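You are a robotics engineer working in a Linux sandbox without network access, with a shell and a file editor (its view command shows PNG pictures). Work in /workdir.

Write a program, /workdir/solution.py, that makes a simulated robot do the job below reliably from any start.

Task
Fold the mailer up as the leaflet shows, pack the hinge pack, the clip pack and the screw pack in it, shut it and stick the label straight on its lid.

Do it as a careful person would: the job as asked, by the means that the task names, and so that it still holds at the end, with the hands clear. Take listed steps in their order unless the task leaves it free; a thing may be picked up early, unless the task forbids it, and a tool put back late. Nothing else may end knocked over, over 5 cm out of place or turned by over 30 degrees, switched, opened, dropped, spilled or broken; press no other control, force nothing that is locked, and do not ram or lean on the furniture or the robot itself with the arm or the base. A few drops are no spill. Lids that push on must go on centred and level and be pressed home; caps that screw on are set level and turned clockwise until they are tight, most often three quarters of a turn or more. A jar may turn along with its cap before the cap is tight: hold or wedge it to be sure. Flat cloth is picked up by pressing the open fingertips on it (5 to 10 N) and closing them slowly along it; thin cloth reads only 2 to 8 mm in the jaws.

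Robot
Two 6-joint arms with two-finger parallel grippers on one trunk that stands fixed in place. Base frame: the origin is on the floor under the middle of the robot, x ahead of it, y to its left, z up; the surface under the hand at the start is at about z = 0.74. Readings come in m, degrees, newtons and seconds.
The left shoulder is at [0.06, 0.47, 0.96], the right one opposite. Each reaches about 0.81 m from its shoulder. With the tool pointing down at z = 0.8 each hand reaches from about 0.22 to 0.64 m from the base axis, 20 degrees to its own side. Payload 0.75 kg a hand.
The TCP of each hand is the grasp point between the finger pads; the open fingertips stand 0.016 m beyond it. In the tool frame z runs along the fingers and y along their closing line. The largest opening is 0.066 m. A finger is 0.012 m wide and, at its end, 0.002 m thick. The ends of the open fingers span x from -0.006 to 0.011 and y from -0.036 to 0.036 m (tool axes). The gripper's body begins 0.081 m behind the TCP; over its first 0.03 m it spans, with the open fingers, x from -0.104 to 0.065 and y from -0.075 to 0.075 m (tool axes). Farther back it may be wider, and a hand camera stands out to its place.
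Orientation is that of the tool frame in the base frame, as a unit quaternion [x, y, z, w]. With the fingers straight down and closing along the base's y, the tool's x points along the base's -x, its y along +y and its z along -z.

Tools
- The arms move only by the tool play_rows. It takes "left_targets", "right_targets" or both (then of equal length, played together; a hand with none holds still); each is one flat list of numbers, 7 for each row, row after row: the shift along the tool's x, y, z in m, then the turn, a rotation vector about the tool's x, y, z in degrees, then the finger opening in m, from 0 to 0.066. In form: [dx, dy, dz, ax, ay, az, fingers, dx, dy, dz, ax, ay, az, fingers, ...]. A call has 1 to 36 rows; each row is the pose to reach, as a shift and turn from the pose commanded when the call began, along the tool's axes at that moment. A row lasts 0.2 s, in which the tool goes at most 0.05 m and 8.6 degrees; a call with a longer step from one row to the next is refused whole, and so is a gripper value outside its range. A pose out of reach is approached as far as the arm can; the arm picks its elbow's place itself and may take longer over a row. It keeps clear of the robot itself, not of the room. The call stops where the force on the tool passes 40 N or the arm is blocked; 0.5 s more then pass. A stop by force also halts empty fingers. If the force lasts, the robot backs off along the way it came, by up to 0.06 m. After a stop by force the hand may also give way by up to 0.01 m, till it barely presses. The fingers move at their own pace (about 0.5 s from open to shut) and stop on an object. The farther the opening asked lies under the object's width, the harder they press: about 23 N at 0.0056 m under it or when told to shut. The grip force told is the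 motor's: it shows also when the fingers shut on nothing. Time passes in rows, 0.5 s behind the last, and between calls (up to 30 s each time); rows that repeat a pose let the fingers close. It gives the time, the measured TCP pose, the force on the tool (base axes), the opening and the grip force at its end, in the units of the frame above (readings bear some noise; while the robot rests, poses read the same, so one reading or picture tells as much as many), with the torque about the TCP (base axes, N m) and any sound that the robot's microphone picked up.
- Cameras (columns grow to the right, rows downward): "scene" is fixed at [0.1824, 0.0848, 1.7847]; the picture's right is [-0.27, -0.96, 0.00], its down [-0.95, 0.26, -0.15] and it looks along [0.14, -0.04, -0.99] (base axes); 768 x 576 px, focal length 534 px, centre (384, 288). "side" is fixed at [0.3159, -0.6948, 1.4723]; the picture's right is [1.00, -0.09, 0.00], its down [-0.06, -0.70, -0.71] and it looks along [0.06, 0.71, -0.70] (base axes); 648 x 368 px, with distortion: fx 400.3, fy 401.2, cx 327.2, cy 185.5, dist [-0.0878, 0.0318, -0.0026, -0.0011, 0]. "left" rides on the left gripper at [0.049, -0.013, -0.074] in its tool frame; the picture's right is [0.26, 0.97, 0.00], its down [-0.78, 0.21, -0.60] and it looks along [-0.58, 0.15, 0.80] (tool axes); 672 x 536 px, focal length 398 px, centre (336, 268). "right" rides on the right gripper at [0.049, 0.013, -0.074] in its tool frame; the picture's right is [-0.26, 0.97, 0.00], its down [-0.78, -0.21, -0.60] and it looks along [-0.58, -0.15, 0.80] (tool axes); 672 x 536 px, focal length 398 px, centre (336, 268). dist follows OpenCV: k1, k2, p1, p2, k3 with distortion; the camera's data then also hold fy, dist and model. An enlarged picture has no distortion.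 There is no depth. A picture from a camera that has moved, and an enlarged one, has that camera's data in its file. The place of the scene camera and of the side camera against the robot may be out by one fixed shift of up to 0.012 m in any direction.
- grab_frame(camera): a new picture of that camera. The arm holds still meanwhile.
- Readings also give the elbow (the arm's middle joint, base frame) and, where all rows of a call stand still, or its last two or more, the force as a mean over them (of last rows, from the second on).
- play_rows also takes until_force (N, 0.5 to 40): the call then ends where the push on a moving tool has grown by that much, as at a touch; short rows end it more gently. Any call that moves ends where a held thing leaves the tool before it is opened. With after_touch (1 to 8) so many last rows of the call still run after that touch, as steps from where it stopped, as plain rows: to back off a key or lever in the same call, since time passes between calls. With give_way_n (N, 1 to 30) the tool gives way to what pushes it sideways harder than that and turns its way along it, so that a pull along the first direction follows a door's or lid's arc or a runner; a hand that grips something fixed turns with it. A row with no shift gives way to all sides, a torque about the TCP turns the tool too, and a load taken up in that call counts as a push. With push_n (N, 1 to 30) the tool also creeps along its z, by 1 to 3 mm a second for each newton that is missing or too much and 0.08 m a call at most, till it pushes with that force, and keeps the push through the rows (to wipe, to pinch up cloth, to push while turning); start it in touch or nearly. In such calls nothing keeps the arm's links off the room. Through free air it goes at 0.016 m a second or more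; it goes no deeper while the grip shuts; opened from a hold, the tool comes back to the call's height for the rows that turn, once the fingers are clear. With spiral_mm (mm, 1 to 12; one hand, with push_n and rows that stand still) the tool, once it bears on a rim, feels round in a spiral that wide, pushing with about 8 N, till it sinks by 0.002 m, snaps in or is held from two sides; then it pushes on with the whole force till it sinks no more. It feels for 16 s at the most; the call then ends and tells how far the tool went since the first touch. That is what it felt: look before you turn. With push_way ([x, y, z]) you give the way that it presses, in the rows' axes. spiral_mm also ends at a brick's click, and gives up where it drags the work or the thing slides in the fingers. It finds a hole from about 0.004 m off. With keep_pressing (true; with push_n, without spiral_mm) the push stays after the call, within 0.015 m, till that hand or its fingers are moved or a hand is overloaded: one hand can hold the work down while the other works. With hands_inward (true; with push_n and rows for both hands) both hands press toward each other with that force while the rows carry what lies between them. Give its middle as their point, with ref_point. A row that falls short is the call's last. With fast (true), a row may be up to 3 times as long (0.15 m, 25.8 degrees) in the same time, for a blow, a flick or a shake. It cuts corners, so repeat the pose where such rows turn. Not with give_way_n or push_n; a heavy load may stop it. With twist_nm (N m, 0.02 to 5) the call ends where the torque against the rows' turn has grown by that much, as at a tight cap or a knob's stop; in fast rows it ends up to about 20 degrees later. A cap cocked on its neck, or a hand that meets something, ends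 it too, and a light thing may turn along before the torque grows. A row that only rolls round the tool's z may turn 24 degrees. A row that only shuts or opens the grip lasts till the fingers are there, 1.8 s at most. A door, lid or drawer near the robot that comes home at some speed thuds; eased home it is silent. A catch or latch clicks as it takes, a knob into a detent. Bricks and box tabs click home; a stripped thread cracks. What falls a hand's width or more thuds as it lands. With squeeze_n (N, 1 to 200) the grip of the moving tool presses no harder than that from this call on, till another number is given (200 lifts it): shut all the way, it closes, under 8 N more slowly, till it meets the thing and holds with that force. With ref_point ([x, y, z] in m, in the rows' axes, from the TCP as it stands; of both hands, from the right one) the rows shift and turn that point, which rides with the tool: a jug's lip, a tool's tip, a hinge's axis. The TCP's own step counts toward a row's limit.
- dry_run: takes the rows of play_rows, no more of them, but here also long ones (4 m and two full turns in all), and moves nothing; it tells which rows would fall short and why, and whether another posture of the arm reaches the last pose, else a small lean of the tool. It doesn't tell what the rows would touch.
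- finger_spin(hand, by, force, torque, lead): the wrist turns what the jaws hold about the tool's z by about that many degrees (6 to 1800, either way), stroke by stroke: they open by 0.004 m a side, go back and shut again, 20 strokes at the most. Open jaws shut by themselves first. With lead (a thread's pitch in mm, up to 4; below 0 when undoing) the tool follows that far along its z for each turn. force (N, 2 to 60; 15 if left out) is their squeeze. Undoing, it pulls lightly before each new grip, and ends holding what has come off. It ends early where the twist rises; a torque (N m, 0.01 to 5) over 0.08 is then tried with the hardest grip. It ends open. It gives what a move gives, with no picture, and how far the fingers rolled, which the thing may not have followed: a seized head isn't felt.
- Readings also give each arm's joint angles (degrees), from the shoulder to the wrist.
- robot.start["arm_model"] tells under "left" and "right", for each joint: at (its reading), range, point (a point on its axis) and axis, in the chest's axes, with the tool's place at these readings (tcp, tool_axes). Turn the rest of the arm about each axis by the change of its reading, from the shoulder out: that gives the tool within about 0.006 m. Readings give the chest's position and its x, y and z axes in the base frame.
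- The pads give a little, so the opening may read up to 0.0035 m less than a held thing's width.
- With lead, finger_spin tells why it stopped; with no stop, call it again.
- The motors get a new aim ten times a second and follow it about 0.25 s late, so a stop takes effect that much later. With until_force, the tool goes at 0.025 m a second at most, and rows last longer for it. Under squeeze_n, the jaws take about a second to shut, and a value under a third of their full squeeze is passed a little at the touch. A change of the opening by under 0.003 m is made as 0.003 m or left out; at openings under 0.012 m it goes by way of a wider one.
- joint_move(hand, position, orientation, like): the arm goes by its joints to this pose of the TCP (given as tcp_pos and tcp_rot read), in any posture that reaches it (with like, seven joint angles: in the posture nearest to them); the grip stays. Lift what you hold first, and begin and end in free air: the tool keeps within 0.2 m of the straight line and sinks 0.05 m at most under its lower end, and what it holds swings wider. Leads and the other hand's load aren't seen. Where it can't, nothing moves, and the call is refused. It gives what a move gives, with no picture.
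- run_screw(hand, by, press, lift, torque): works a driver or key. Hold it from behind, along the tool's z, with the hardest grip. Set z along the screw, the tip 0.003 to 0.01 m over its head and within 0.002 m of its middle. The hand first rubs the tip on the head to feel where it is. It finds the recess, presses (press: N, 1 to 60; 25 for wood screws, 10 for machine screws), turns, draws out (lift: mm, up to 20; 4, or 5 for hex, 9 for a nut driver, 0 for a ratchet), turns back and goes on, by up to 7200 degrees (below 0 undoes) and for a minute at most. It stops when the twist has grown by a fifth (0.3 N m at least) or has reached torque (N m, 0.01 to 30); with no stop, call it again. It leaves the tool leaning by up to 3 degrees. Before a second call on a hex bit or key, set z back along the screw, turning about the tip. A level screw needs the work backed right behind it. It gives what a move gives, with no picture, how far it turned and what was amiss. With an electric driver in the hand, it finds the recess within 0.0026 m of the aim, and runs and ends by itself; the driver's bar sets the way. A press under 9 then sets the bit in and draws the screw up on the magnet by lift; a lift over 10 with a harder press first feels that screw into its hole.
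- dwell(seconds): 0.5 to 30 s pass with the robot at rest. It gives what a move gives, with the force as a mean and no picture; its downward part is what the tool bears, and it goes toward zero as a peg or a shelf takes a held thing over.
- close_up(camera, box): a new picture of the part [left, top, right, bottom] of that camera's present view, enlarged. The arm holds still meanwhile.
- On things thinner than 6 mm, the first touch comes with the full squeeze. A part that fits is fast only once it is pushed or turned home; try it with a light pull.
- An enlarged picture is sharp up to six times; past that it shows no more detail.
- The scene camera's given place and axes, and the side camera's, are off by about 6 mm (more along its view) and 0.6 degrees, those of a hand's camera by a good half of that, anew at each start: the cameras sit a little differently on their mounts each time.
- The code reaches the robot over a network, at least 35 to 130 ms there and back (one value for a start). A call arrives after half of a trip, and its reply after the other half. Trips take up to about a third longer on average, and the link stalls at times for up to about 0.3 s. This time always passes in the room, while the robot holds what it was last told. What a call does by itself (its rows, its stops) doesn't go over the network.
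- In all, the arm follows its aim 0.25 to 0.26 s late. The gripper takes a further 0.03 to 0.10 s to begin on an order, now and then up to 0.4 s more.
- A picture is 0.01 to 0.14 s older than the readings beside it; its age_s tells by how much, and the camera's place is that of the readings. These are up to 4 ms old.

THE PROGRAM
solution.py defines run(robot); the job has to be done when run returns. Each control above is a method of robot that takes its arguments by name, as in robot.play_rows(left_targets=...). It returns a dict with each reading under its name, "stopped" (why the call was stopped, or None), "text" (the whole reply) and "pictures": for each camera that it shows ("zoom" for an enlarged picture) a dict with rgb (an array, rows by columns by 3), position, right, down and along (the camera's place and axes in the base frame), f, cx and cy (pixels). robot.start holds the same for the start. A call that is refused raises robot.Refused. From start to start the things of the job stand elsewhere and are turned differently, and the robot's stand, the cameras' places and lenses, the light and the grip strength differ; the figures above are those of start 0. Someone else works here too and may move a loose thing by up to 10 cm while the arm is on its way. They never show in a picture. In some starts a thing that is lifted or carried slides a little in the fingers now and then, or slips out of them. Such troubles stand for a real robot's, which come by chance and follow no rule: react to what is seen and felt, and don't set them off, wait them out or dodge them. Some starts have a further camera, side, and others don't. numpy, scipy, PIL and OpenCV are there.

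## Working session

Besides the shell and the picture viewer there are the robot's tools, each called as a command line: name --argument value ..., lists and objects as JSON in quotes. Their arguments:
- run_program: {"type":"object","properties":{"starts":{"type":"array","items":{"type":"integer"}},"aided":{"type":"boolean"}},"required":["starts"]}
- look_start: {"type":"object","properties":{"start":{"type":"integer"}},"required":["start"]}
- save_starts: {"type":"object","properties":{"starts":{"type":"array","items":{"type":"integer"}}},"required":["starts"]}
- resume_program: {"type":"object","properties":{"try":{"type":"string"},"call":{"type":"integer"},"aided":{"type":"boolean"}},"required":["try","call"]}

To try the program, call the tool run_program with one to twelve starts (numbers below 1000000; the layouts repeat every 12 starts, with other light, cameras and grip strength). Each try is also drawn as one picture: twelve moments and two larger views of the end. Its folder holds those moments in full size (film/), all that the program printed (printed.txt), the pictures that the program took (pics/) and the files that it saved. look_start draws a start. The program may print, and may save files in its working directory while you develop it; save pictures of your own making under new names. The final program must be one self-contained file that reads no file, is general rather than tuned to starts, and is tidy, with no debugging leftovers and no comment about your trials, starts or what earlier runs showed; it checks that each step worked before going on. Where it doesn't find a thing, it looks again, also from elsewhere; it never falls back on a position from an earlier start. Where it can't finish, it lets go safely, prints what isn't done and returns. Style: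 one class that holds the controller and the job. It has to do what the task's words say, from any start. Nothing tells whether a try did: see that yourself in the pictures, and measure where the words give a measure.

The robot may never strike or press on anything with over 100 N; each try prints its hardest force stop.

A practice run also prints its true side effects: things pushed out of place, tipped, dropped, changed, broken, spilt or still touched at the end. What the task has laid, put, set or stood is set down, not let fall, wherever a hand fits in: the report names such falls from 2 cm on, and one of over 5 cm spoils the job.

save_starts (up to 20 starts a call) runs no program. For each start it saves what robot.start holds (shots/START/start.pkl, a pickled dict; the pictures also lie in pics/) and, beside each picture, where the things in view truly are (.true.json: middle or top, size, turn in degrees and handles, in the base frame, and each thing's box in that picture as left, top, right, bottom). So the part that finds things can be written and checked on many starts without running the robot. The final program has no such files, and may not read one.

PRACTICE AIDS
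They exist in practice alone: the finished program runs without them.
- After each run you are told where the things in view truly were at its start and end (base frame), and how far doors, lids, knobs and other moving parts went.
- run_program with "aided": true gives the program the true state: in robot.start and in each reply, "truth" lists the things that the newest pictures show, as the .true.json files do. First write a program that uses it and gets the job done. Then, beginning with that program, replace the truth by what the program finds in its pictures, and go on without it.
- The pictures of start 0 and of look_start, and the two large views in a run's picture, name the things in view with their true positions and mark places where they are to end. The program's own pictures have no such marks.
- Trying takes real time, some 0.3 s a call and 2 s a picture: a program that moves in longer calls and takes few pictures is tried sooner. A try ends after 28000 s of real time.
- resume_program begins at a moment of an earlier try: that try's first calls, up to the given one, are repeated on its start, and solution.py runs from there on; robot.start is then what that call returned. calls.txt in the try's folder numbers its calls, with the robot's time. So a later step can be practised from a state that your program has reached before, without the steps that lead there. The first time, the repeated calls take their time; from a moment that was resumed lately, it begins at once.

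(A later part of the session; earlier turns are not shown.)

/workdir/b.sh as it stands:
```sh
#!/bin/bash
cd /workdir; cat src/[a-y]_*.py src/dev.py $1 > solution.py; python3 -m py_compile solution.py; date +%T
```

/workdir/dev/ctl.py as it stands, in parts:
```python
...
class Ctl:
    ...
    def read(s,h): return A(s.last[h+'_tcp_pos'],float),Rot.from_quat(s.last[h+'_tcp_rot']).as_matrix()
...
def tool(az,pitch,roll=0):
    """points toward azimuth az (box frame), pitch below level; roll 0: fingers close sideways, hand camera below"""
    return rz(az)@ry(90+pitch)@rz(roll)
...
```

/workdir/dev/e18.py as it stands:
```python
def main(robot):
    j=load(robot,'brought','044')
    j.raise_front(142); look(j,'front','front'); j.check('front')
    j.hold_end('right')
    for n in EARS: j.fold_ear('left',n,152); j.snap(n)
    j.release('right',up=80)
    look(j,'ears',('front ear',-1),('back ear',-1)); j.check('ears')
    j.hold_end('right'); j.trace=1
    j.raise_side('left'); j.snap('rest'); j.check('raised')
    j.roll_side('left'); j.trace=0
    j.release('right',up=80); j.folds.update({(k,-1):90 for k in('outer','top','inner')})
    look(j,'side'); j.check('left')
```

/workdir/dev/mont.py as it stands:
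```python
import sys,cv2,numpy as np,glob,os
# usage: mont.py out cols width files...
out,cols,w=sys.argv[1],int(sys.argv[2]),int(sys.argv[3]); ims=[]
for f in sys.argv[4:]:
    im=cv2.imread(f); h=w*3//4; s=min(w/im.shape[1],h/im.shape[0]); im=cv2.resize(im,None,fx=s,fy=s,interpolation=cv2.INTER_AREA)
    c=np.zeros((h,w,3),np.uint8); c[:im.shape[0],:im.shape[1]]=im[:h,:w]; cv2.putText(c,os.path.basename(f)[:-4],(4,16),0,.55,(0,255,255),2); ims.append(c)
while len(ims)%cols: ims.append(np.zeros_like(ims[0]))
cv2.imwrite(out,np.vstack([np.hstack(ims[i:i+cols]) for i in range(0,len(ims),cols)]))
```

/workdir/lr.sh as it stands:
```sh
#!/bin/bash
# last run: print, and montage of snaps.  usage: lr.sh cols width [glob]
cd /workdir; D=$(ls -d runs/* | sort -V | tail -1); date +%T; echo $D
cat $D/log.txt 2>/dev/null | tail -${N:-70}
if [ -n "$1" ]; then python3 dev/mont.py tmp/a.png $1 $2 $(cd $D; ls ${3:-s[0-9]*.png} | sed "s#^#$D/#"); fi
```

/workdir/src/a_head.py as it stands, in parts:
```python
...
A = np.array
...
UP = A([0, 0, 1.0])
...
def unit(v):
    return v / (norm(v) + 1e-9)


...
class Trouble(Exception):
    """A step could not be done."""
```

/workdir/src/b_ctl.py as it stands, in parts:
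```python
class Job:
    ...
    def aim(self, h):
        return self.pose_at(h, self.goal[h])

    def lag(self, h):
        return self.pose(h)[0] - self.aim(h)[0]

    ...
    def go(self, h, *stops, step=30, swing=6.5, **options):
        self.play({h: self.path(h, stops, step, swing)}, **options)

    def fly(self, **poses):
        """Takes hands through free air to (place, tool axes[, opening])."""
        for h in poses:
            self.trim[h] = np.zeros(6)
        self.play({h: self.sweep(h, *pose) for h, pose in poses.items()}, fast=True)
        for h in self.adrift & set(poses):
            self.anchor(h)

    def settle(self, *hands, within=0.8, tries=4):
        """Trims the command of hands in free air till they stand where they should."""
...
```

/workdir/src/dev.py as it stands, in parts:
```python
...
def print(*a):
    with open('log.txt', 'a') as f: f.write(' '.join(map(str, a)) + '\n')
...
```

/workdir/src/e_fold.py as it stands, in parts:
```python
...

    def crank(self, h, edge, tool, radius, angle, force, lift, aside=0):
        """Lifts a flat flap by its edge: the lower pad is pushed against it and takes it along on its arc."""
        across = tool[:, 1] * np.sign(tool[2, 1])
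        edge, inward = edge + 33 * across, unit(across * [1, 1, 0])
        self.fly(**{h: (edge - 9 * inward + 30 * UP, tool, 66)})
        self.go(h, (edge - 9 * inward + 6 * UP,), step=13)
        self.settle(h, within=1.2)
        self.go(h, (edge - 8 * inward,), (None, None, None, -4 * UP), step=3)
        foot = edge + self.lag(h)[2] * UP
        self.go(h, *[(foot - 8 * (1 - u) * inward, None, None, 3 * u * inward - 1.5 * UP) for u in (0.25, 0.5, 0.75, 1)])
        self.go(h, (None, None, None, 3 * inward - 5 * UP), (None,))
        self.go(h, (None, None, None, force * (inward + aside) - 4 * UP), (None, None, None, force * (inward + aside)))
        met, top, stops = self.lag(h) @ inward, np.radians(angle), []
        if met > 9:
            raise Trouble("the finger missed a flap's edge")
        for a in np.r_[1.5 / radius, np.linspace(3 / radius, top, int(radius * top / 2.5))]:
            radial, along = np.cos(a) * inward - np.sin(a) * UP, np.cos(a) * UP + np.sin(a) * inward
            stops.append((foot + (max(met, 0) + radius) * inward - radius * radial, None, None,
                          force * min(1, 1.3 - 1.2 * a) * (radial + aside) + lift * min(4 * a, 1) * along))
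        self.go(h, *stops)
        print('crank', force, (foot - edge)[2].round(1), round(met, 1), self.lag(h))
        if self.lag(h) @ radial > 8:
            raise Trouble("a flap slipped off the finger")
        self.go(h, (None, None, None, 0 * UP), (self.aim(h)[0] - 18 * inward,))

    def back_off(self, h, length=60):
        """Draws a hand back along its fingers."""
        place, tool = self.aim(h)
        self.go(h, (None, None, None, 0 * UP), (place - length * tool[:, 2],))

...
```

```bash
cd /workdir && N=90 ./lr.sh 3 420 2>&1 | sed 's/| r p=.*//' | cut -c1-220
```

```text
08:16:13
runs/047_start4
load (0.0999999999999659, '/workdir/runs/044_start4/ck_brought.pkl')
crank 6 -0.3 1.1 [-12.71  28.98   3.17]
Traceback (most recent call last):
  File "solution.py", line 1049, in run
    try: main(robot)
         ~~~~^^^^^^^
  File "solution.py", line 1080, in main
    j.raise_front(142); look(j,'front','front'); j.check('front')
    ~~~~~~~~~~~~~^^^^^
  File "solution.py", line 918, in raise_front
    self.crank("left", *posed("left", (-33, -109, 0), 90, 82, 90), 55, 48, 6 + attempt, 2.2, A([0.25, 0, 0]))
    ~~~~~~~~~~^^^^^^^^^^^^^^^^^^^^^^^^^^^^^^^^^^^^^^^^^^^^^^^^^^^^^^^^^^^^^^^^^^^^^^^^^^^^^^^^^^^^^^^^^^^^^^^
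  File "solution.py", line 879, in crank
    raise Trouble("a flap slipped off the finger")
<run_path>.Trouble: a flap slipped off the finger

ls: cannot access 's[0-9]*.png': No such file or directory
Traceback (most recent call last):
  File "/workdir/dev/mont.py", line 8, in <module>
    cv2.imwrite(out,np.vstack([np.hstack(ims[i:i+cols]) for i in range(0,len(ims),cols)]))
                    ~~~~~~~~~^^^^^^^^^^^^^^^^^^^^^^^^^^^^^^^^^^^^^^^^^^^^^^^^^^^^^^^^^^^^
ValueError: need at least one array to concatenate
```

View /workdir/tmp/a.png

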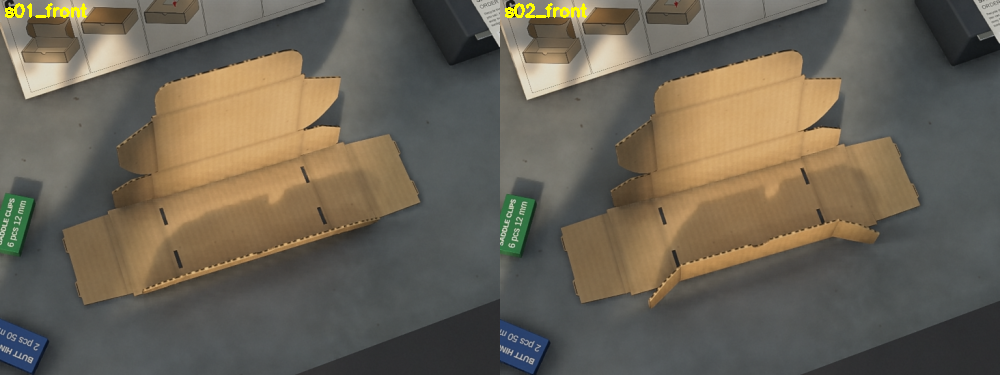

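```bash
cd /workdir && python3 - <<'E'
p='src/e_fold.py'; s=open(p).read()
i=s.index("    def crank("); j=s.index("    def back_off")
s=s[:i]+'''    def crank(self, h, edge, tool, radius, angle, force, lift, aside=0):
        """Lifts a flat flap by its edge: the lower pad is pushed against it and takes it along on its arc."""
        across = tool[:, 1] * np.sign(tool[2, 1])
        edge, inward = edge + 33 * across, unit(across * [1, 1, 0])
        self.fly(**{h: (edge - 9 * inward + 30 * UP, tool, 66)})
        for force in force * A([1, 1.1, 1.2]):
            self.go(h, (edge - 9 * inward + 6 * UP,), step=13)
            self.settle(h, within=1.2)
            self.go(h, (edge - 8 * inward,), (None, None, None, -4 * UP), step=3)
            foot = edge + self.lag(h)[2] * UP
            self.go(h, *[(foot - 8 * (1 - u) * inward, None, None, 3 * u * inward - 1.5 * UP) for u in (0.25, 0.5, 0.75, 1)])
            self.go(h, (None, None, None, 3 * inward - 5 * UP), (None,))
            self.go(h, (None, None, None, force * (inward + aside) - 4 * UP), (None, None, None, force * (inward + aside)))
            met, top, stops = self.lag(h) @ inward, np.radians(angle), []
            if met > 9:
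                raise Trouble("the finger missed a flap's edge")
            for a in np.r_[1.5 / radius, np.linspace(3 / radius, top, int(radius * top / 2.5))]:
                radial, along = np.cos(a) * inward - np.sin(a) * UP, np.cos(a) * UP + np.sin(a) * inward
                stops.append((foot + (max(met, 0) + radius) * inward - radius * radial, None, None,
                              force * min(1, 1.75 - 1.5 * a) * (radial + aside) + lift * min(4 * a, 1) * along))
            self.go(h, *stops)
            slipped = self.lag(h) @ radial > 8
            print('crank', force, (foot - edge)[2].round(1), round(met, 1), self.lag(h), slipped)
            self.go(h, (None, None, None, 0 * UP), (self.aim(h)[0] * UP + (edge - 9 * inward) * [1, 1, 0],), step=15)
            if not slipped:
                return
        raise Trouble("a flap keeps slipping off the finger")

'''+s[j:]
s=s.replace("55, 48, 6 + attempt, 2.2, A([0.25, 0, 0]))","55, 48, 7, 2.0, A([0.15, 0, 0]))")
open(p,'w').write(s)
E
sed -i 's#^if \[ -n "$1" \]; then#if [ -n "$1" ] \&\& ls $D/${3:-s[0-9]*.png} >/dev/null 2>\&1; then#' lr.sh; sed -i 's#^cd /workdir; D=#cd /workdir; python3 -c "import cv2,numpy;cv2.imwrite(\\"tmp/a.png\\",numpy.zeros((8,8),\\"uint8\\"))"; D=#' lr.sh; cat lr.sh; ./b.sh dev/e18.py
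```

```text
#!/bin/bash
# last run: print, and montage of snaps.  usage: lr.sh cols width [glob]
cd /workdir; python3 -c "import cv2,numpy;cv2.imwrite(\"tmp/a.png\",numpy.zeros((8,8),\"uint8\"))"; D=$(ls -d runs/* | sort -V | tail -1); date +%T; echo $D
cat $D/log.txt 2>/dev/null | tail -${N:-70}
if [ -n "$1" ] && ls $D/${3:-s[0-9]*.png} >/dev/null 2>&1; then python3 dev/mont.py tmp/a.png $1 $2 $(cd $D; ls ${3:-s[0-9]*.png} | sed "s#^#$D/#"); fi
08:16:45
```

resume_program --try "044_start4" --call 246 --aided true

```text
start 4: the program ran to its end; ended at 356 s after 17 calls; force stops 0; side effects: pk mailer is still touched; picture: runs/048_start4/film.png
truly, at the start (base frame, m): mailer middle [0.445, 0.052, 0.741], turned 132.0 degrees; hinge pack middle [0.326, 0.297, 0.748], turned 48.0 degrees; mailer inside top [0.442, 0.049, 0.743], turned 132.0 degrees; clip pack middle [0.466, 0.257, 0.748], turned -32.0 degrees; screw pack middle [0.52, 0.369, 0.748], turned -151.0 degrees; label middle [0.499, -0.4, 0.815], turned -89.0 degrees; mailer right inner wall middle [0.32, 0.191, 0.741], turned to 0.0 degrees (shut 90.0, open 0.0); mailer right wall top middle [0.34, 0.169, 0.741], turned to 0.0 degrees (shut 90.0, open 0.0); mailer lid middle [0.324, -0.056, 0.741], turned to -0.0 degrees (shut 90.0, open 0.0); mailer right outer wall middle [0.361, 0.146, 0.741], turned to -0.0 degrees (shut 90.0, open 0.0); mailer back wall middle [0.384, -0.002, 0.741], turned to -0.0 degrees (shut 90.0, open 0.0); mailer right front ear middle [0.425, 0.194, 0.741], turned to -0.0 degrees (shut 90.0, open 0.0); mailer left lid wing middle [0.395, -0.136, 0.741], turned to 0.0 degrees (shut 90.0, open 0.0); mailer tuck flap middle [0.268, -0.107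, 0.741], turned to -0.0 degrees (shut 90.0, open 0.0); mailer left back ear middle [0.464, -0.09, 0.741], turned to 0.0 degrees (shut 90.0, open 0.0); mailer right lid wing middle [0.252, 0.023, 0.741], turned to 0.0 degrees (shut 90.0, open 0.0)
truly, at the end (base frame, m): mailer middle [0.392, -0.011, 0.741], turned -94.0 degrees; hinge pack middle [0.326, 0.297, 0.748], turned 48.0 degrees; mailer inside top [0.395, -0.012, 0.743], turned -94.0 degrees; clip pack middle [0.466, 0.257, 0.748], turned -32.0 degrees; screw pack middle [0.52, 0.369, 0.748], turned -151.0 degrees; label middle [0.499, -0.4, 0.815], turned -89.0 degrees; mailer right outer wall middle [0.382, -0.137, 0.742], turned to 0.1 degrees (shut 90.0, open 0.0); mailer right back ear middle [0.443, -0.134, 0.767], turned to -1.2 degrees (shut 90.0, open 0.0); mailer right wall top middle [0.38, -0.168, 0.742], turned to 0.1 degrees (shut 90.0, open 0.0); mailer front wall middle [0.311, -0.006, 0.745], turned to 8.0 degrees (shut 90.0, open 0.0); mailer right inner wall middle [0.378, -0.198, 0.742], turned to 0.0 degrees (shut 90.0, open 0.0); mailer back wall middle [0.451, -0.016, 0.769], turned to 77.9 degrees (shut 90.0, open 0.0); mailer right front ear middle [0.303, -0.124, 0.745], turned to 0.6 degrees (shut 90.0, open 0.0); mailer right lid wing middle [0.459, -0.124, 0.848], turned to 0.1 degrees (shut 90.0, open 0.0); mailer lid middle [0.467, -0.017, 0.847], turned to 0.8 degrees (shut 90.0, open 0.0); mailer left front ear middle [0.321, 0.113, 0.745], turned to 0.0 degrees (shut 90.0, open 0.0)
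truly, parts that move: mailer right inner wall turns from 90 (shut) to 0 (open) degrees: 0 at the start, 0 to 0 on the way, 0 at the end; mailer right wall top turns from 90 (shut) to 0 (open) degrees: 0 at the start, 0 to 0.1 on the way, 0.1 at the end; mailer lid turns from 90 (shut) to 0 (open) degrees: -0 at the start, -0 to 0.8 on the way, 0.8 at the end; mailer right outer wall turns from 90 (shut) to 0 (open) degrees: -0 at the start, -0 to 0.1 on the way, 0.1 at the end; mailer back wall turns from 90 (shut) to 0 (open) degrees: -0 at the start, -0 to 78.1 on the way, 77.9 at the end; mailer right front ear turns from 90 (shut) to 0 (open) degrees: -0 at the start, -0 to 0.6 on the way, 0.6 at the end; mailer left lid wing turns from 90 (shut) to 0 (open) degrees: 0 at the start, 0 to 12.7 on the way, 12.7 at the end; mailer tuck flap turns from 90 (shut) to 0 (open) degrees: -0 at the start, -0 to 0.1 on the way, 0.1 at the end
```

```bash
cd /workdir && N=90 ./lr.sh 3 420 2>&1 | sed 's/| r p=.*//' | cut -c1-220
```

```text
08:17:39
runs/048_start4
load (0.0999999999999659, '/workdir/runs/044_start4/ck_brought.pkl')
Traceback (most recent call last):
  File "solution.py", line 1052, in run
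    try: main(robot)
         ~~~~^^^^^^^
  File "solution.py", line 1083, in main
    j.raise_front(142); look(j,'front','front'); j.check('front')
    ~~~~~~~~~~~~~^^^^^
  File "solution.py", line 921, in raise_front
    self.crank("left", *posed("left", (-33, -109, 0), 90, 82, 90), 55, 48, 7, 2.0, A([0.15, 0, 0]))
    ~~~~~~~~~~^^^^^^^^^^^^^^^^^^^^^^^^^^^^^^^^^^^^^^^^^^^^^^^^^^^^^^^^^^^^^^^^^^^^^^^^^^^^^^^^^^^^^
  File "solution.py", line 877, in crank
    self.go(h, *stops)
    ~~~~~~~^^^^^^^^^^^
  File "solution.py", line 430, in go
    self.play({h: self.path(h, stops, step, swing)}, **options)
    ~~~~~~~~~^^^^^^^^^^^^^^^^^^^^^^^^^^^^^^^^^^^^^^^^^^^^^^^^^^
  File "solution.py", line 1025, in play
    try: super().play(plans,*a,**k)
         ~~~~~~~~~~~~^^^^^^^^^^^^^^
  File "solution.py", line 427, in play
    raise Trouble(reply["stopped"] or "a hand fell short of its way")
<run_path>.Trouble: a hand fell short of its way
```

View /workdir/tmp/a.png

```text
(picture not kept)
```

```bash
cd /workdir && ls src dev && wc -l src/*.py && cat src/a_head.py
```

```text
dev:
base.py
cal11.py
calan.py
calan2.py
calx.py
chk1.py
chk2.py
ctl.py
design_survey.py
dp.py
dry.py
e1.py
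e10.py
e11.py
e12.py
e13.py
e14.py
e15.py
e16.py
e17.py
e18.py
e2.py
e3.py
e4.py
e5.py
e6.py
e7.py
e8.py
e9.py
fing.py
fr.py
geo.py
kin.py
kp.py
mont.py
off.py
old_swivel.py
sim.py
vfit.py
vis.py

src:
a_head.py
b_ctl.py
c_cal.py
c_see.py
d_place.py
dev.py
e_fold.py
  289 src/a_head.py
  169 src/b_ctl.py
  200 src/c_cal.py
   65 src/c_see.py
   94 src/d_place.py
   95 src/dev.py
  168 src/e_fold.py
 1080 total
"""Fold a roll-end mailer, pack three packs in it, shut it and label it."""
from itertools import product

import cv2
import numpy as np
from scipy.ndimage import map_coordinates
from scipy.optimize import least_squares
from scipy.spatial import cKDTree
from scipy.spatial.transform import Rotation

A = np.array
HANDS = ("left", "right")
SIDE = {"left": -1, "right": 1}     # the end of the mailer (sign of its x) that a hand serves
OTHER = {"left": "right", "right": "left"}

# Lengths are in mm and angles in degrees. The mailer's frame has its origin on the table
# under the middle of the floor, x along the long side and y towards the lid.
TABLE = 740.0
TIP = A([1.5, 0, 16])               # middle of the finger ends, in the tool frame
JOINT_MIN = A([-175, -104, 2, -175, 0, -175.0])
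JOINT_MAX = A([175, 70, 178, 175, 126, 175.0])
STIFFNESS = A([43, 265, 227, 10.4, 37, 10.4])   # N m per radian
# How far out an arm may be: its joint zeros, its shoulder, the seat of its fingers and its camera's mount.
ARM_SPREAD = A([1, 0.7, 0.7, 3, 3, 4, 5, 5, 3, 2.5, 2.5, 2.5, 0.4, 0.4, 0.1, 4, 4, 4, 1, 1, 1])
# A finger: half its width and its thickness at the end, and the slopes of its four faces.
FINGER = (4.92, 2.02, 0.09, 0.425, 0.35, 0.2)
# A hand as boxes, from its fingertips: fingers, rail, the two cameras, body.
HAND_BOXES = [((-8, -12, -30), (8, 12, 0)), ((-30, -36, -95), (20, 36, -40)), ((-35, -76, -125), (20, 76, -97)),
              ((30, -24, -112), (64, 24, -82)), ((-115, -22, -160), (-40, 22, -100)), ((-38, -32, -250), (38, 32, -125))]
HAND = np.vstack([np.stack(np.meshgrid(*(np.linspace(a, b, 2 + (b - a) // 20) for a, b in zip(*box))), -1).reshape(-1, 3)
                  for box in HAND_BOXES])
# Azimuth, pitch, roll and place of the right hand for calibration; the left hand mirrors them.
SURVEY = [(230, 80, 0, 160, 140, 70), (200, 50, 0, -40, 100, 110), (110, 60, -120, 180, -20, 150),
          (160, 80, 30, 160, -60, 80), (160, 40, 150, 220, -20, 150), (220, 40, 150, 140, 20, 150),
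          (140, 50, 120, -80, 160, 110), (110, 50, 0, 40, 20, 110)]
UP = A([0, 0, 1.0])
SET = 0.55                          # the share of a fold that a crease keeps when it is held a while
HOME = A([338, -15.0])              # where the middle of the mailer's floor is brought


def turn(axis, angle):
    c, s = np.cos(np.radians(angle)), np.sin(np.radians(angle))
    return A({"x": [[1, 0, 0], [0, c, -s], [0, s, c]], "y": [[c, 0, s], [0, 1, 0], [-s, 0, c]],
              "z": [[c, -s, 0], [s, c, 0], [0, 0, 1]]}[axis])


def rotation(vector):
    return Rotation.from_rotvec(vector, degrees=True).as_matrix()


def rotvec(matrix):
    return Rotation.from_matrix(matrix).as_rotvec(degrees=True)


def norm(v):
    return np.linalg.norm(v, axis=-1)


def unit(v):
    return v / (norm(v) + 1e-9)


def wrap(angle, period=360):
    return (angle + period / 2) % period - period / 2


def chain(hand, q):
    """Joint axes, joint points, fingertip place and tool axes for six joint angles."""
    m = SIDE[hand]
    shoulder = A([60, -470.0 * m, 960])
    r0 = turn("z", m * q[0])
    r1 = r0 @ turn("y", q[1])
    r2 = r1 @ turn("y", q[2])
    r3 = r2 @ turn("z", m * q[3])
    tool = r3 @ turn("y", q[4]) @ turn("z", m * q[5])
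    elbow = shoulder + r1 @ A([60, 0, 300.0])
    wrist = elbow + 300 * r2[:, 2]
    axes = A([[0, 0, m], r0[:, 1], r0[:, 1], m * r2[:, 2], r3[:, 1], m * tool[:, 2]])
    return axes, A([shoulder, shoulder, elbow, wrist, wrist, wrist]), wrist + tool @ (TIP + [0, 0, 200]), tool


def forward(hand, q):
    return chain(hand, q)[2:]


def inverse(hand, place, tool):
    """The joint angles that put the fingertips there, with the elbow up and the wrist bent down, or None."""
    m = SIDE[hand]
    w = place - tool @ (TIP + [0, 0, 200]) - [60, -470.0 * m, 960]
    upper, out = np.hypot(60, 300), np.hypot(w[0], w[1])
    c = (w @ w - upper ** 2 - 300 ** 2) / (600 * upper)
    if abs(c) > 1:
        return None
    bend, kink = np.arccos(c), np.arctan2(60, 300)
    lean = np.arctan2(out, w[2]) - np.arctan2(300 * np.sin(bend), upper + 300 * np.cos(bend))
    q0, q1, q2 = np.degrees([np.arctan2(w[1], w[0]), lean - kink, bend + kink])
    r = (turn("z", q0) @ turn("y", q1 + q2)).T @ tool
    q3, q4, q5 = np.degrees([np.arctan2(r[1, 2], r[0, 2]), np.arccos(np.clip(r[2, 2], -1, 1)), np.arctan2(r[2, 1], -r[2, 0])])
    q = A([m * q0, q1, q2, m * q3, q4, m * q5])
    return q if (q >= JOINT_MIN).all() and (q <= JOINT_MAX).all() else None


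def yielding(hand, q, force):
    """Per joint: how far it yields to gravity and to the tool's push, and its friction band."""
    axes, points, tip, tool = chain(hand, q)
    shoulder, elbow, wrist = points[1:4]
    masses = [(1, 0.8, shoulder + 0.7 * (elbow - shoulder)), (2, 0.55, elbow + 0.6 * (wrist - elbow)),
              (4, 0.15, wrist + 45 * tool[:, 2]), (5, 0.59, wrist + tool @ A([-27, 0, 111]))]
    load = np.zeros(6)
    for last, mass, centre in masses:
        load[:last + 1] += (axes * np.cross(centre - points, [0, 0, -0.00981 * mass])).sum(1)[:last + 1]
    push = (axes * np.cross(tip - points, force / 1000)).sum(1)
    sag = A([0, 0.175, 0.183, 0.35, 0.22, 0]) * load
    band = A([0.27, 0.155, 0.122, 0.17, 0.17, 0.29]) + A([0, 0.091, 0.112, 0, 0, 0]) * abs(load)
    return sag - np.degrees(push / STIFFNESS), band


def pointing(azimuth, pitch, roll=0):
    """Tool axes that point at that azimuth and so far below level; at roll 0 the jaws close level."""
    return turn("z", azimuth) @ turn("y", 90 + pitch) @ turn("z", roll)


def hands_gap(one, other):
    """How far apart two hands stay in these poses."""
    return cKDTree(one[0] + HAND @ one[1].T).query(other[0] + HAND @ other[1].T)[0].min()


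def posed(hand, place, azimuth, pitch, roll=0):
    """A place and tool axes given for the right hand, mirrored if it is the left one."""
    m = SIDE[hand]
    return A(place, float) * [m, 1, 1], pointing(90 + m * (azimuth - 90), pitch, m * roll)


# The die-cut blank: half its outline, and the slots in its floor.
HALF = [(0, -98), (6, -99.5), (10, -104), (11.5, -109), (95.5, -109), (95.5, -107.3), (119.5, -105.5),
        (145, -91.5), (145, -60.5), (140.5, -56.5), (98, -56.5), (98, -54), (104, -55.3), (153.3, -55.3),
        (153.3, -51.8), (160.5, -51.5), (212.7, -48.5), (212.7, -39), (215.7, -36.5), (215.7, -20),
        (212.7, -17.5), (212.7, 17.5), (215.7, 20), (215.7, 36.5), (212.7, 39), (212.7, 48.5), (160.5, 51.5),
        (153.3, 51.8), (153.3, 55.3), (104, 55.3), (98, 54), (98, 56.5), (140.5, 56.5), (145, 60.5), (145, 91.5),
        (119.5, 105.5), (95.5, 107.3), (95.5, 109), (87.5, 109), (87.5, 111), (99, 114), (108, 120.5),
        (116.5, 130), (126, 143), (132.7, 155), (132.7, 190.5), (87.5, 206), (87.5, 213), (82, 213), (82, 238),
        (80.5, 246), (75.5, 253.5), (68.5, 258.5), (60, 260.5), (0, 260.5)]
OUTLINE = A(HALF + [(-x, y) for x, y in HALF[-2:0:-1]])
SLOTS = [A([(x - 2.2, y - 11), (x - 2.2, y + 11), (x + 2.2, y + 11), (x + 2.2, y - 11)])
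         for x in (-91.3, 91.3) for y in (-28, 28)]


# The panels of the right half: parent, a point of the crease, the way outward from it, and the outline.
SHAPES = {
    "floor": (None, (0, 0), (0, 0), [(98, -54), (98, 54)]),
    "front": ("floor", (0, -54), (0, -1), [(0, -98), (6, -99.5), (11.5, -109), (95.5, -109), (95.5, -54)]),
    "back": ("floor", (0, 54), (0, 1), [(95.5, 54), (95.5, 109)]),
    "lid": ("back", (0, 109), (0, 1), [(87.5, 109), (87.5, 213)]),
    "tuck": ("lid", (0, 213), (0, 1), [(82, 213), (82, 238), (80.5, 246), (75.5, 253.5), (68.5, 258.5), (60, 260.5)]),
    "front ear": ("front", (95.5, 0), (1, 0), [(95.5, -107.3), (119.5, -105.5), (145, -91.5), (145, -60.5),
                                               (140.5, -56.5), (95.5, -56.5)]),
    "back ear": ("back", (95.5, 0), (1, 0), [(95.5, 56.5), (140.5, 56.5), (145, 60.5), (145, 91.5), (119.5, 105.5),
                                             (95.5, 107.3)]),
    "wing": ("lid", (87.5, 0), (1, 0), [(87.5, 111), (99, 114), (108, 120.5), (116.5, 130), (126, 143), (132.7, 155),
                                        (132.7, 190.5), (87.5, 206)]),
    "outer": ("floor", (98, 0), (1, 0), [(98, -55), (153.3, -55.3), (153.3, 55.3), (98, 55)]),
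    "top": ("outer", (153.3, 0), (1, 0), [(153.3, -51.8), (160.3, -51.5), (160.3, 51.5), (153.3, 51.8)]),
    "inner": ("top", (160.3, 0), (1, 0), [(160.3, -51.5), (212.7, -48.5), (212.7, 48.5), (160.3, 51.5)]),
}


def flat_panels():
    """Each panel's parent, hinge point, way outward and outline; side panels go by (name, side)."""
    found = {}
    for name, (parent, point, outward, outline) in SHAPES.items():
        for side in ((-1, 1) if outward[0] else (0,)):
            key, flip = ((name, side), [side, 1]) if side else (name, [1, 1])
            shape = A(outline) * flip if side else np.vstack([outline, A(outline)[::-1] * [-1, 1]])
            found[key] = (parent if parent in found else (parent, side), np.r_[A(point) * flip, 1.5], A(outward) * flip, shape)
    return found


PANELS = flat_panels()
# The cut edges of each panel, as pairs of points in the middle of the card's thickness.
CUTS = {key: A([[(*a, 1.5), (*b, 1.5)] for a, b in zip(shape, np.roll(shape, -1, 0))
                if norm(b - a) > 4 and cv2.pointPolygonTest(OUTLINE.astype(np.float32), tuple((a + b) / 2), True) < 1.5]).reshape(-1, 2, 3)
        for key, (*_, shape) in PANELS.items()}


def panels(folds):
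    """Axes, shift and flat outline of each panel for these crease angles."""
    found = {}
    for key, (parent, hinge, outward, shape) in PANELS.items():
        axes, shift = found.get(parent, (np.eye(3), np.zeros(3)))[:2]
        fold = turn("y", -outward[0] * folds.get(key, 0)) if outward[0] else turn("x", outward[1] * folds.get(key, 0))
        found[key] = (axes @ fold, shift + axes @ (hinge - fold @ hinge), shape)
    return found


def spot(folds, panel, x, y, z=1.5):
    """Where a point of the flat blank comes to lie."""
    axes, shift, _ = panels(folds)[panel]
    return axes @ [x, y, z] + shift


# Strokes of the right hand that fold a panel; the left hand mirrors them. Each row: the crease's angle; the
# point that the finger touches, as on the flat blank; azimuth, pitch and roll of the hand; its opening; its push.
PAGE = [(0, 104, 180, 9.7, 180, 36, 90, 66, 0), (10, 104.5, 179, 16, 173, 24, 72, 66, 0.8),
        (20, 105, 178, 18.5, 171, 16, 60, 66, 1.1), (50, 105, 178, 18.5, 172, 16, 35, 66, 1.1),
        (90, 105, 178, 18.5, 168, 16, 10, 66, 1.1)]
BACK = [(40, 80, 185, 3, 187, 8, 45, 0, 1), (70, 80, 185, 5, 200, 10, 30, 0, 1), (90, 80, 185, 5, 205, 15, 20, 0, 1),
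        (130, 80, 185, 6, 203, 35, 0, 0, 1), (170, 80, 185, 7, 198, 55, 0, 0, 1)]
FRONT = [(20, -25, -97, -14.5, 135, 76, 135, 66, 2.3), (50, -25, -92, -7, 135, 76, 135, 66, 2.3),
         (75, -25, -91, 0, 135, 76, 135, 66, 2.8), (90, -25, -92, 0, 125, 73, 126, 66, 3.2),
         (160, -25, -94, 0, 108, 60, 110, 66, 3.2)]
EARS = {"front ear": [(0, 131, -73, -3, 154, 40, 55, 0, 0.9), (45, 131, -73, -2.5, 162, 39, 35, 0, 0.9),
                      (90, 131, -73, -2.5, 172, 38, 25, 0, 0.9), (160, 131, -73, -2.5, 192, 40, 0, 0, 0.9)],
        "back ear": [(0, 131, 73, -3, 215, 44, 45, 0, 0.9), (45, 131, 73, -2.5, 200, 41, 60, 0, 0.9),
                     (90, 131, 73, -2.5, 180, 35, 90, 0, 0.9), (160, 131, 73, -2.5, 160, 35, 90, 0, 0.9)]}
# Strokes that fold a side, in the plane across its creases. Each row: x and z of the finger that works; pitch
# and opening of the hand; the push along x and z. RAISE works with the lower finger and ROLL with the upper one.
RAISE = [(216, 45, 80, 66, 0, 0), (216, 7, 80, 66, 0, 0), (203, 8, 80, 66, -0.8, 0), (196, 19, 80, 66, -1.5, 0.3),
         (186, 30, 80, 66, -1.5, 0.3), (162, 59, 78, 66, -1.2, 0.1), (131, 81, 72, 50, -1.1, -0.1),
         (95, 88, 69, 40, -1, -0.5), (66, 81, 69, 36, -1, -1), (58, 66, 69, 36, -0.7, -1.6), (57, 52, 69, 36, -0.3, -1.7)]
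ROLL = [(160, 105, 69, 46, 0, 0), (142, 76, 69, 46, 0, 0), (126, 76, 69, 46, -0.3, 0), (98, 80, 69, 46, -0.6, -0.4),
        (71, 75, 69, 44, -0.9, -0.8), (64, 58, 69, 41, -0.8, -1.4), (67, 43, 69, 36, -0.5, -1.5),
        (76, 33, 76, 24, -0.5, -1), (84, 29, 85, 15, -0.8, -0.5), (89.5, 28, 89, 12, -1, 0)]


def blank_edges():
    """Points on the blank's plain edges, their outward normals, and which of them belong to slots."""
    points, normals, slot = [], [], []
    for k, polygon in enumerate([OUTLINE] + SLOTS):
        for a, b in zip(polygon, np.roll(polygon, -1, 0)):
            length, (x, y) = norm(b - a), abs(a + b) / 2
            if length < 8 or x > 214 or (97 < x < 146 and 53 < y < 58):
                continue
            t = (b - a) / length
            for u in np.linspace(2, length - 2, max(2, int(length / 4))):
                points.append([*(a + t * u), 3])
                normals.append([t[1], -t[0], 0])
                slot.append(k > 0)
    return A(points), A(normals), A(slot)


EDGE, EDGE_OUT, EDGE_SLOT = blank_edges()


class View:
    """A picture with its pinhole camera: axes (right, down, along as columns) and place."""

    def __init__(self, picture):
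        self.rgb = picture["rgb"]
        self.f, self.centre = picture["f"], A([picture["cx"], picture["cy"]])
        u, _, v = np.linalg.svd(np.c_[picture["right"], picture["down"], picture["along"]])
        self.axes, self.place = u @ v, 1000 * A(picture["position"], float)
        self.soft = cv2.GaussianBlur(self.rgb.astype(np.float32), (0, 0), 0.7)

    def pixel(self, points):
        q = (points - self.place) @ self.axes
        return self.centre + self.f * q[..., :2] / np.maximum(q[..., 2:], 1.0)

    def point(self, pixels, height):
        """Where the rays through these pixels meet a level plane."""
        ray = np.concatenate([(pixels - self.centre) / self.f, np.ones_like(pixels[..., :1])], -1) @ self.axes.T
        return self.place + ray * (height - self.place[2]) / ray[..., 2:]

    def holds(self, pixels, margin=4):
        return ((pixels > margin) & (pixels < A(self.rgb.shape[1::-1]) - margin)).all(-1)

    def edges(self, image, points, along, outward, reach, hidden=None):
        """Seeks the sharpest fall of `image` across each edge point, within `reach` pixels.

        Gives the pixels found, the edge normals in the picture and the size of the fall."""
        at = self.pixel(points)
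        t = self.pixel(points + along) - at
        n = np.c_[t[:, 1], -t[:, 0]] / (norm(t)[:, None] + 1e-9)
        n *= np.sign(((self.pixel(points + outward) - at) * n).sum(1))[:, None]
        steps = np.arange(-reach - 2, reach + 2.01, 0.5)
        where = (at[:, None] + n[:, None] * steps[:, None] - 0.5).transpose(2, 0, 1)[::-1]
        value = map_coordinates(image, where, order=1, mode="nearest")
        fall, steps = value[:, :-4] - value[:, 4:], steps[2:-2]
        if hidden is not None:
            fall *= map_coordinates(hidden, where, order=0, mode="nearest")[:, 2:-2] == 0
        j = np.argmax(fall[:, 1:-1] * (1 - 0.3 * (steps[1:-1] / (reach + 1)) ** 2), 1) + 1
        before, peak, after = (fall[np.arange(len(j)), j + k] for k in (-1, 0, 1))
        shift = steps[j] + 0.5 * np.clip((before - after) / (2 * (before - 2 * peak + after) - 1e-9), -1, 1)
        return at + n * shift[:, None], n, peak * (self.holds(at) & (abs(shift) < reach))


class Trouble(Exception):
    """A step could not be done."""
```

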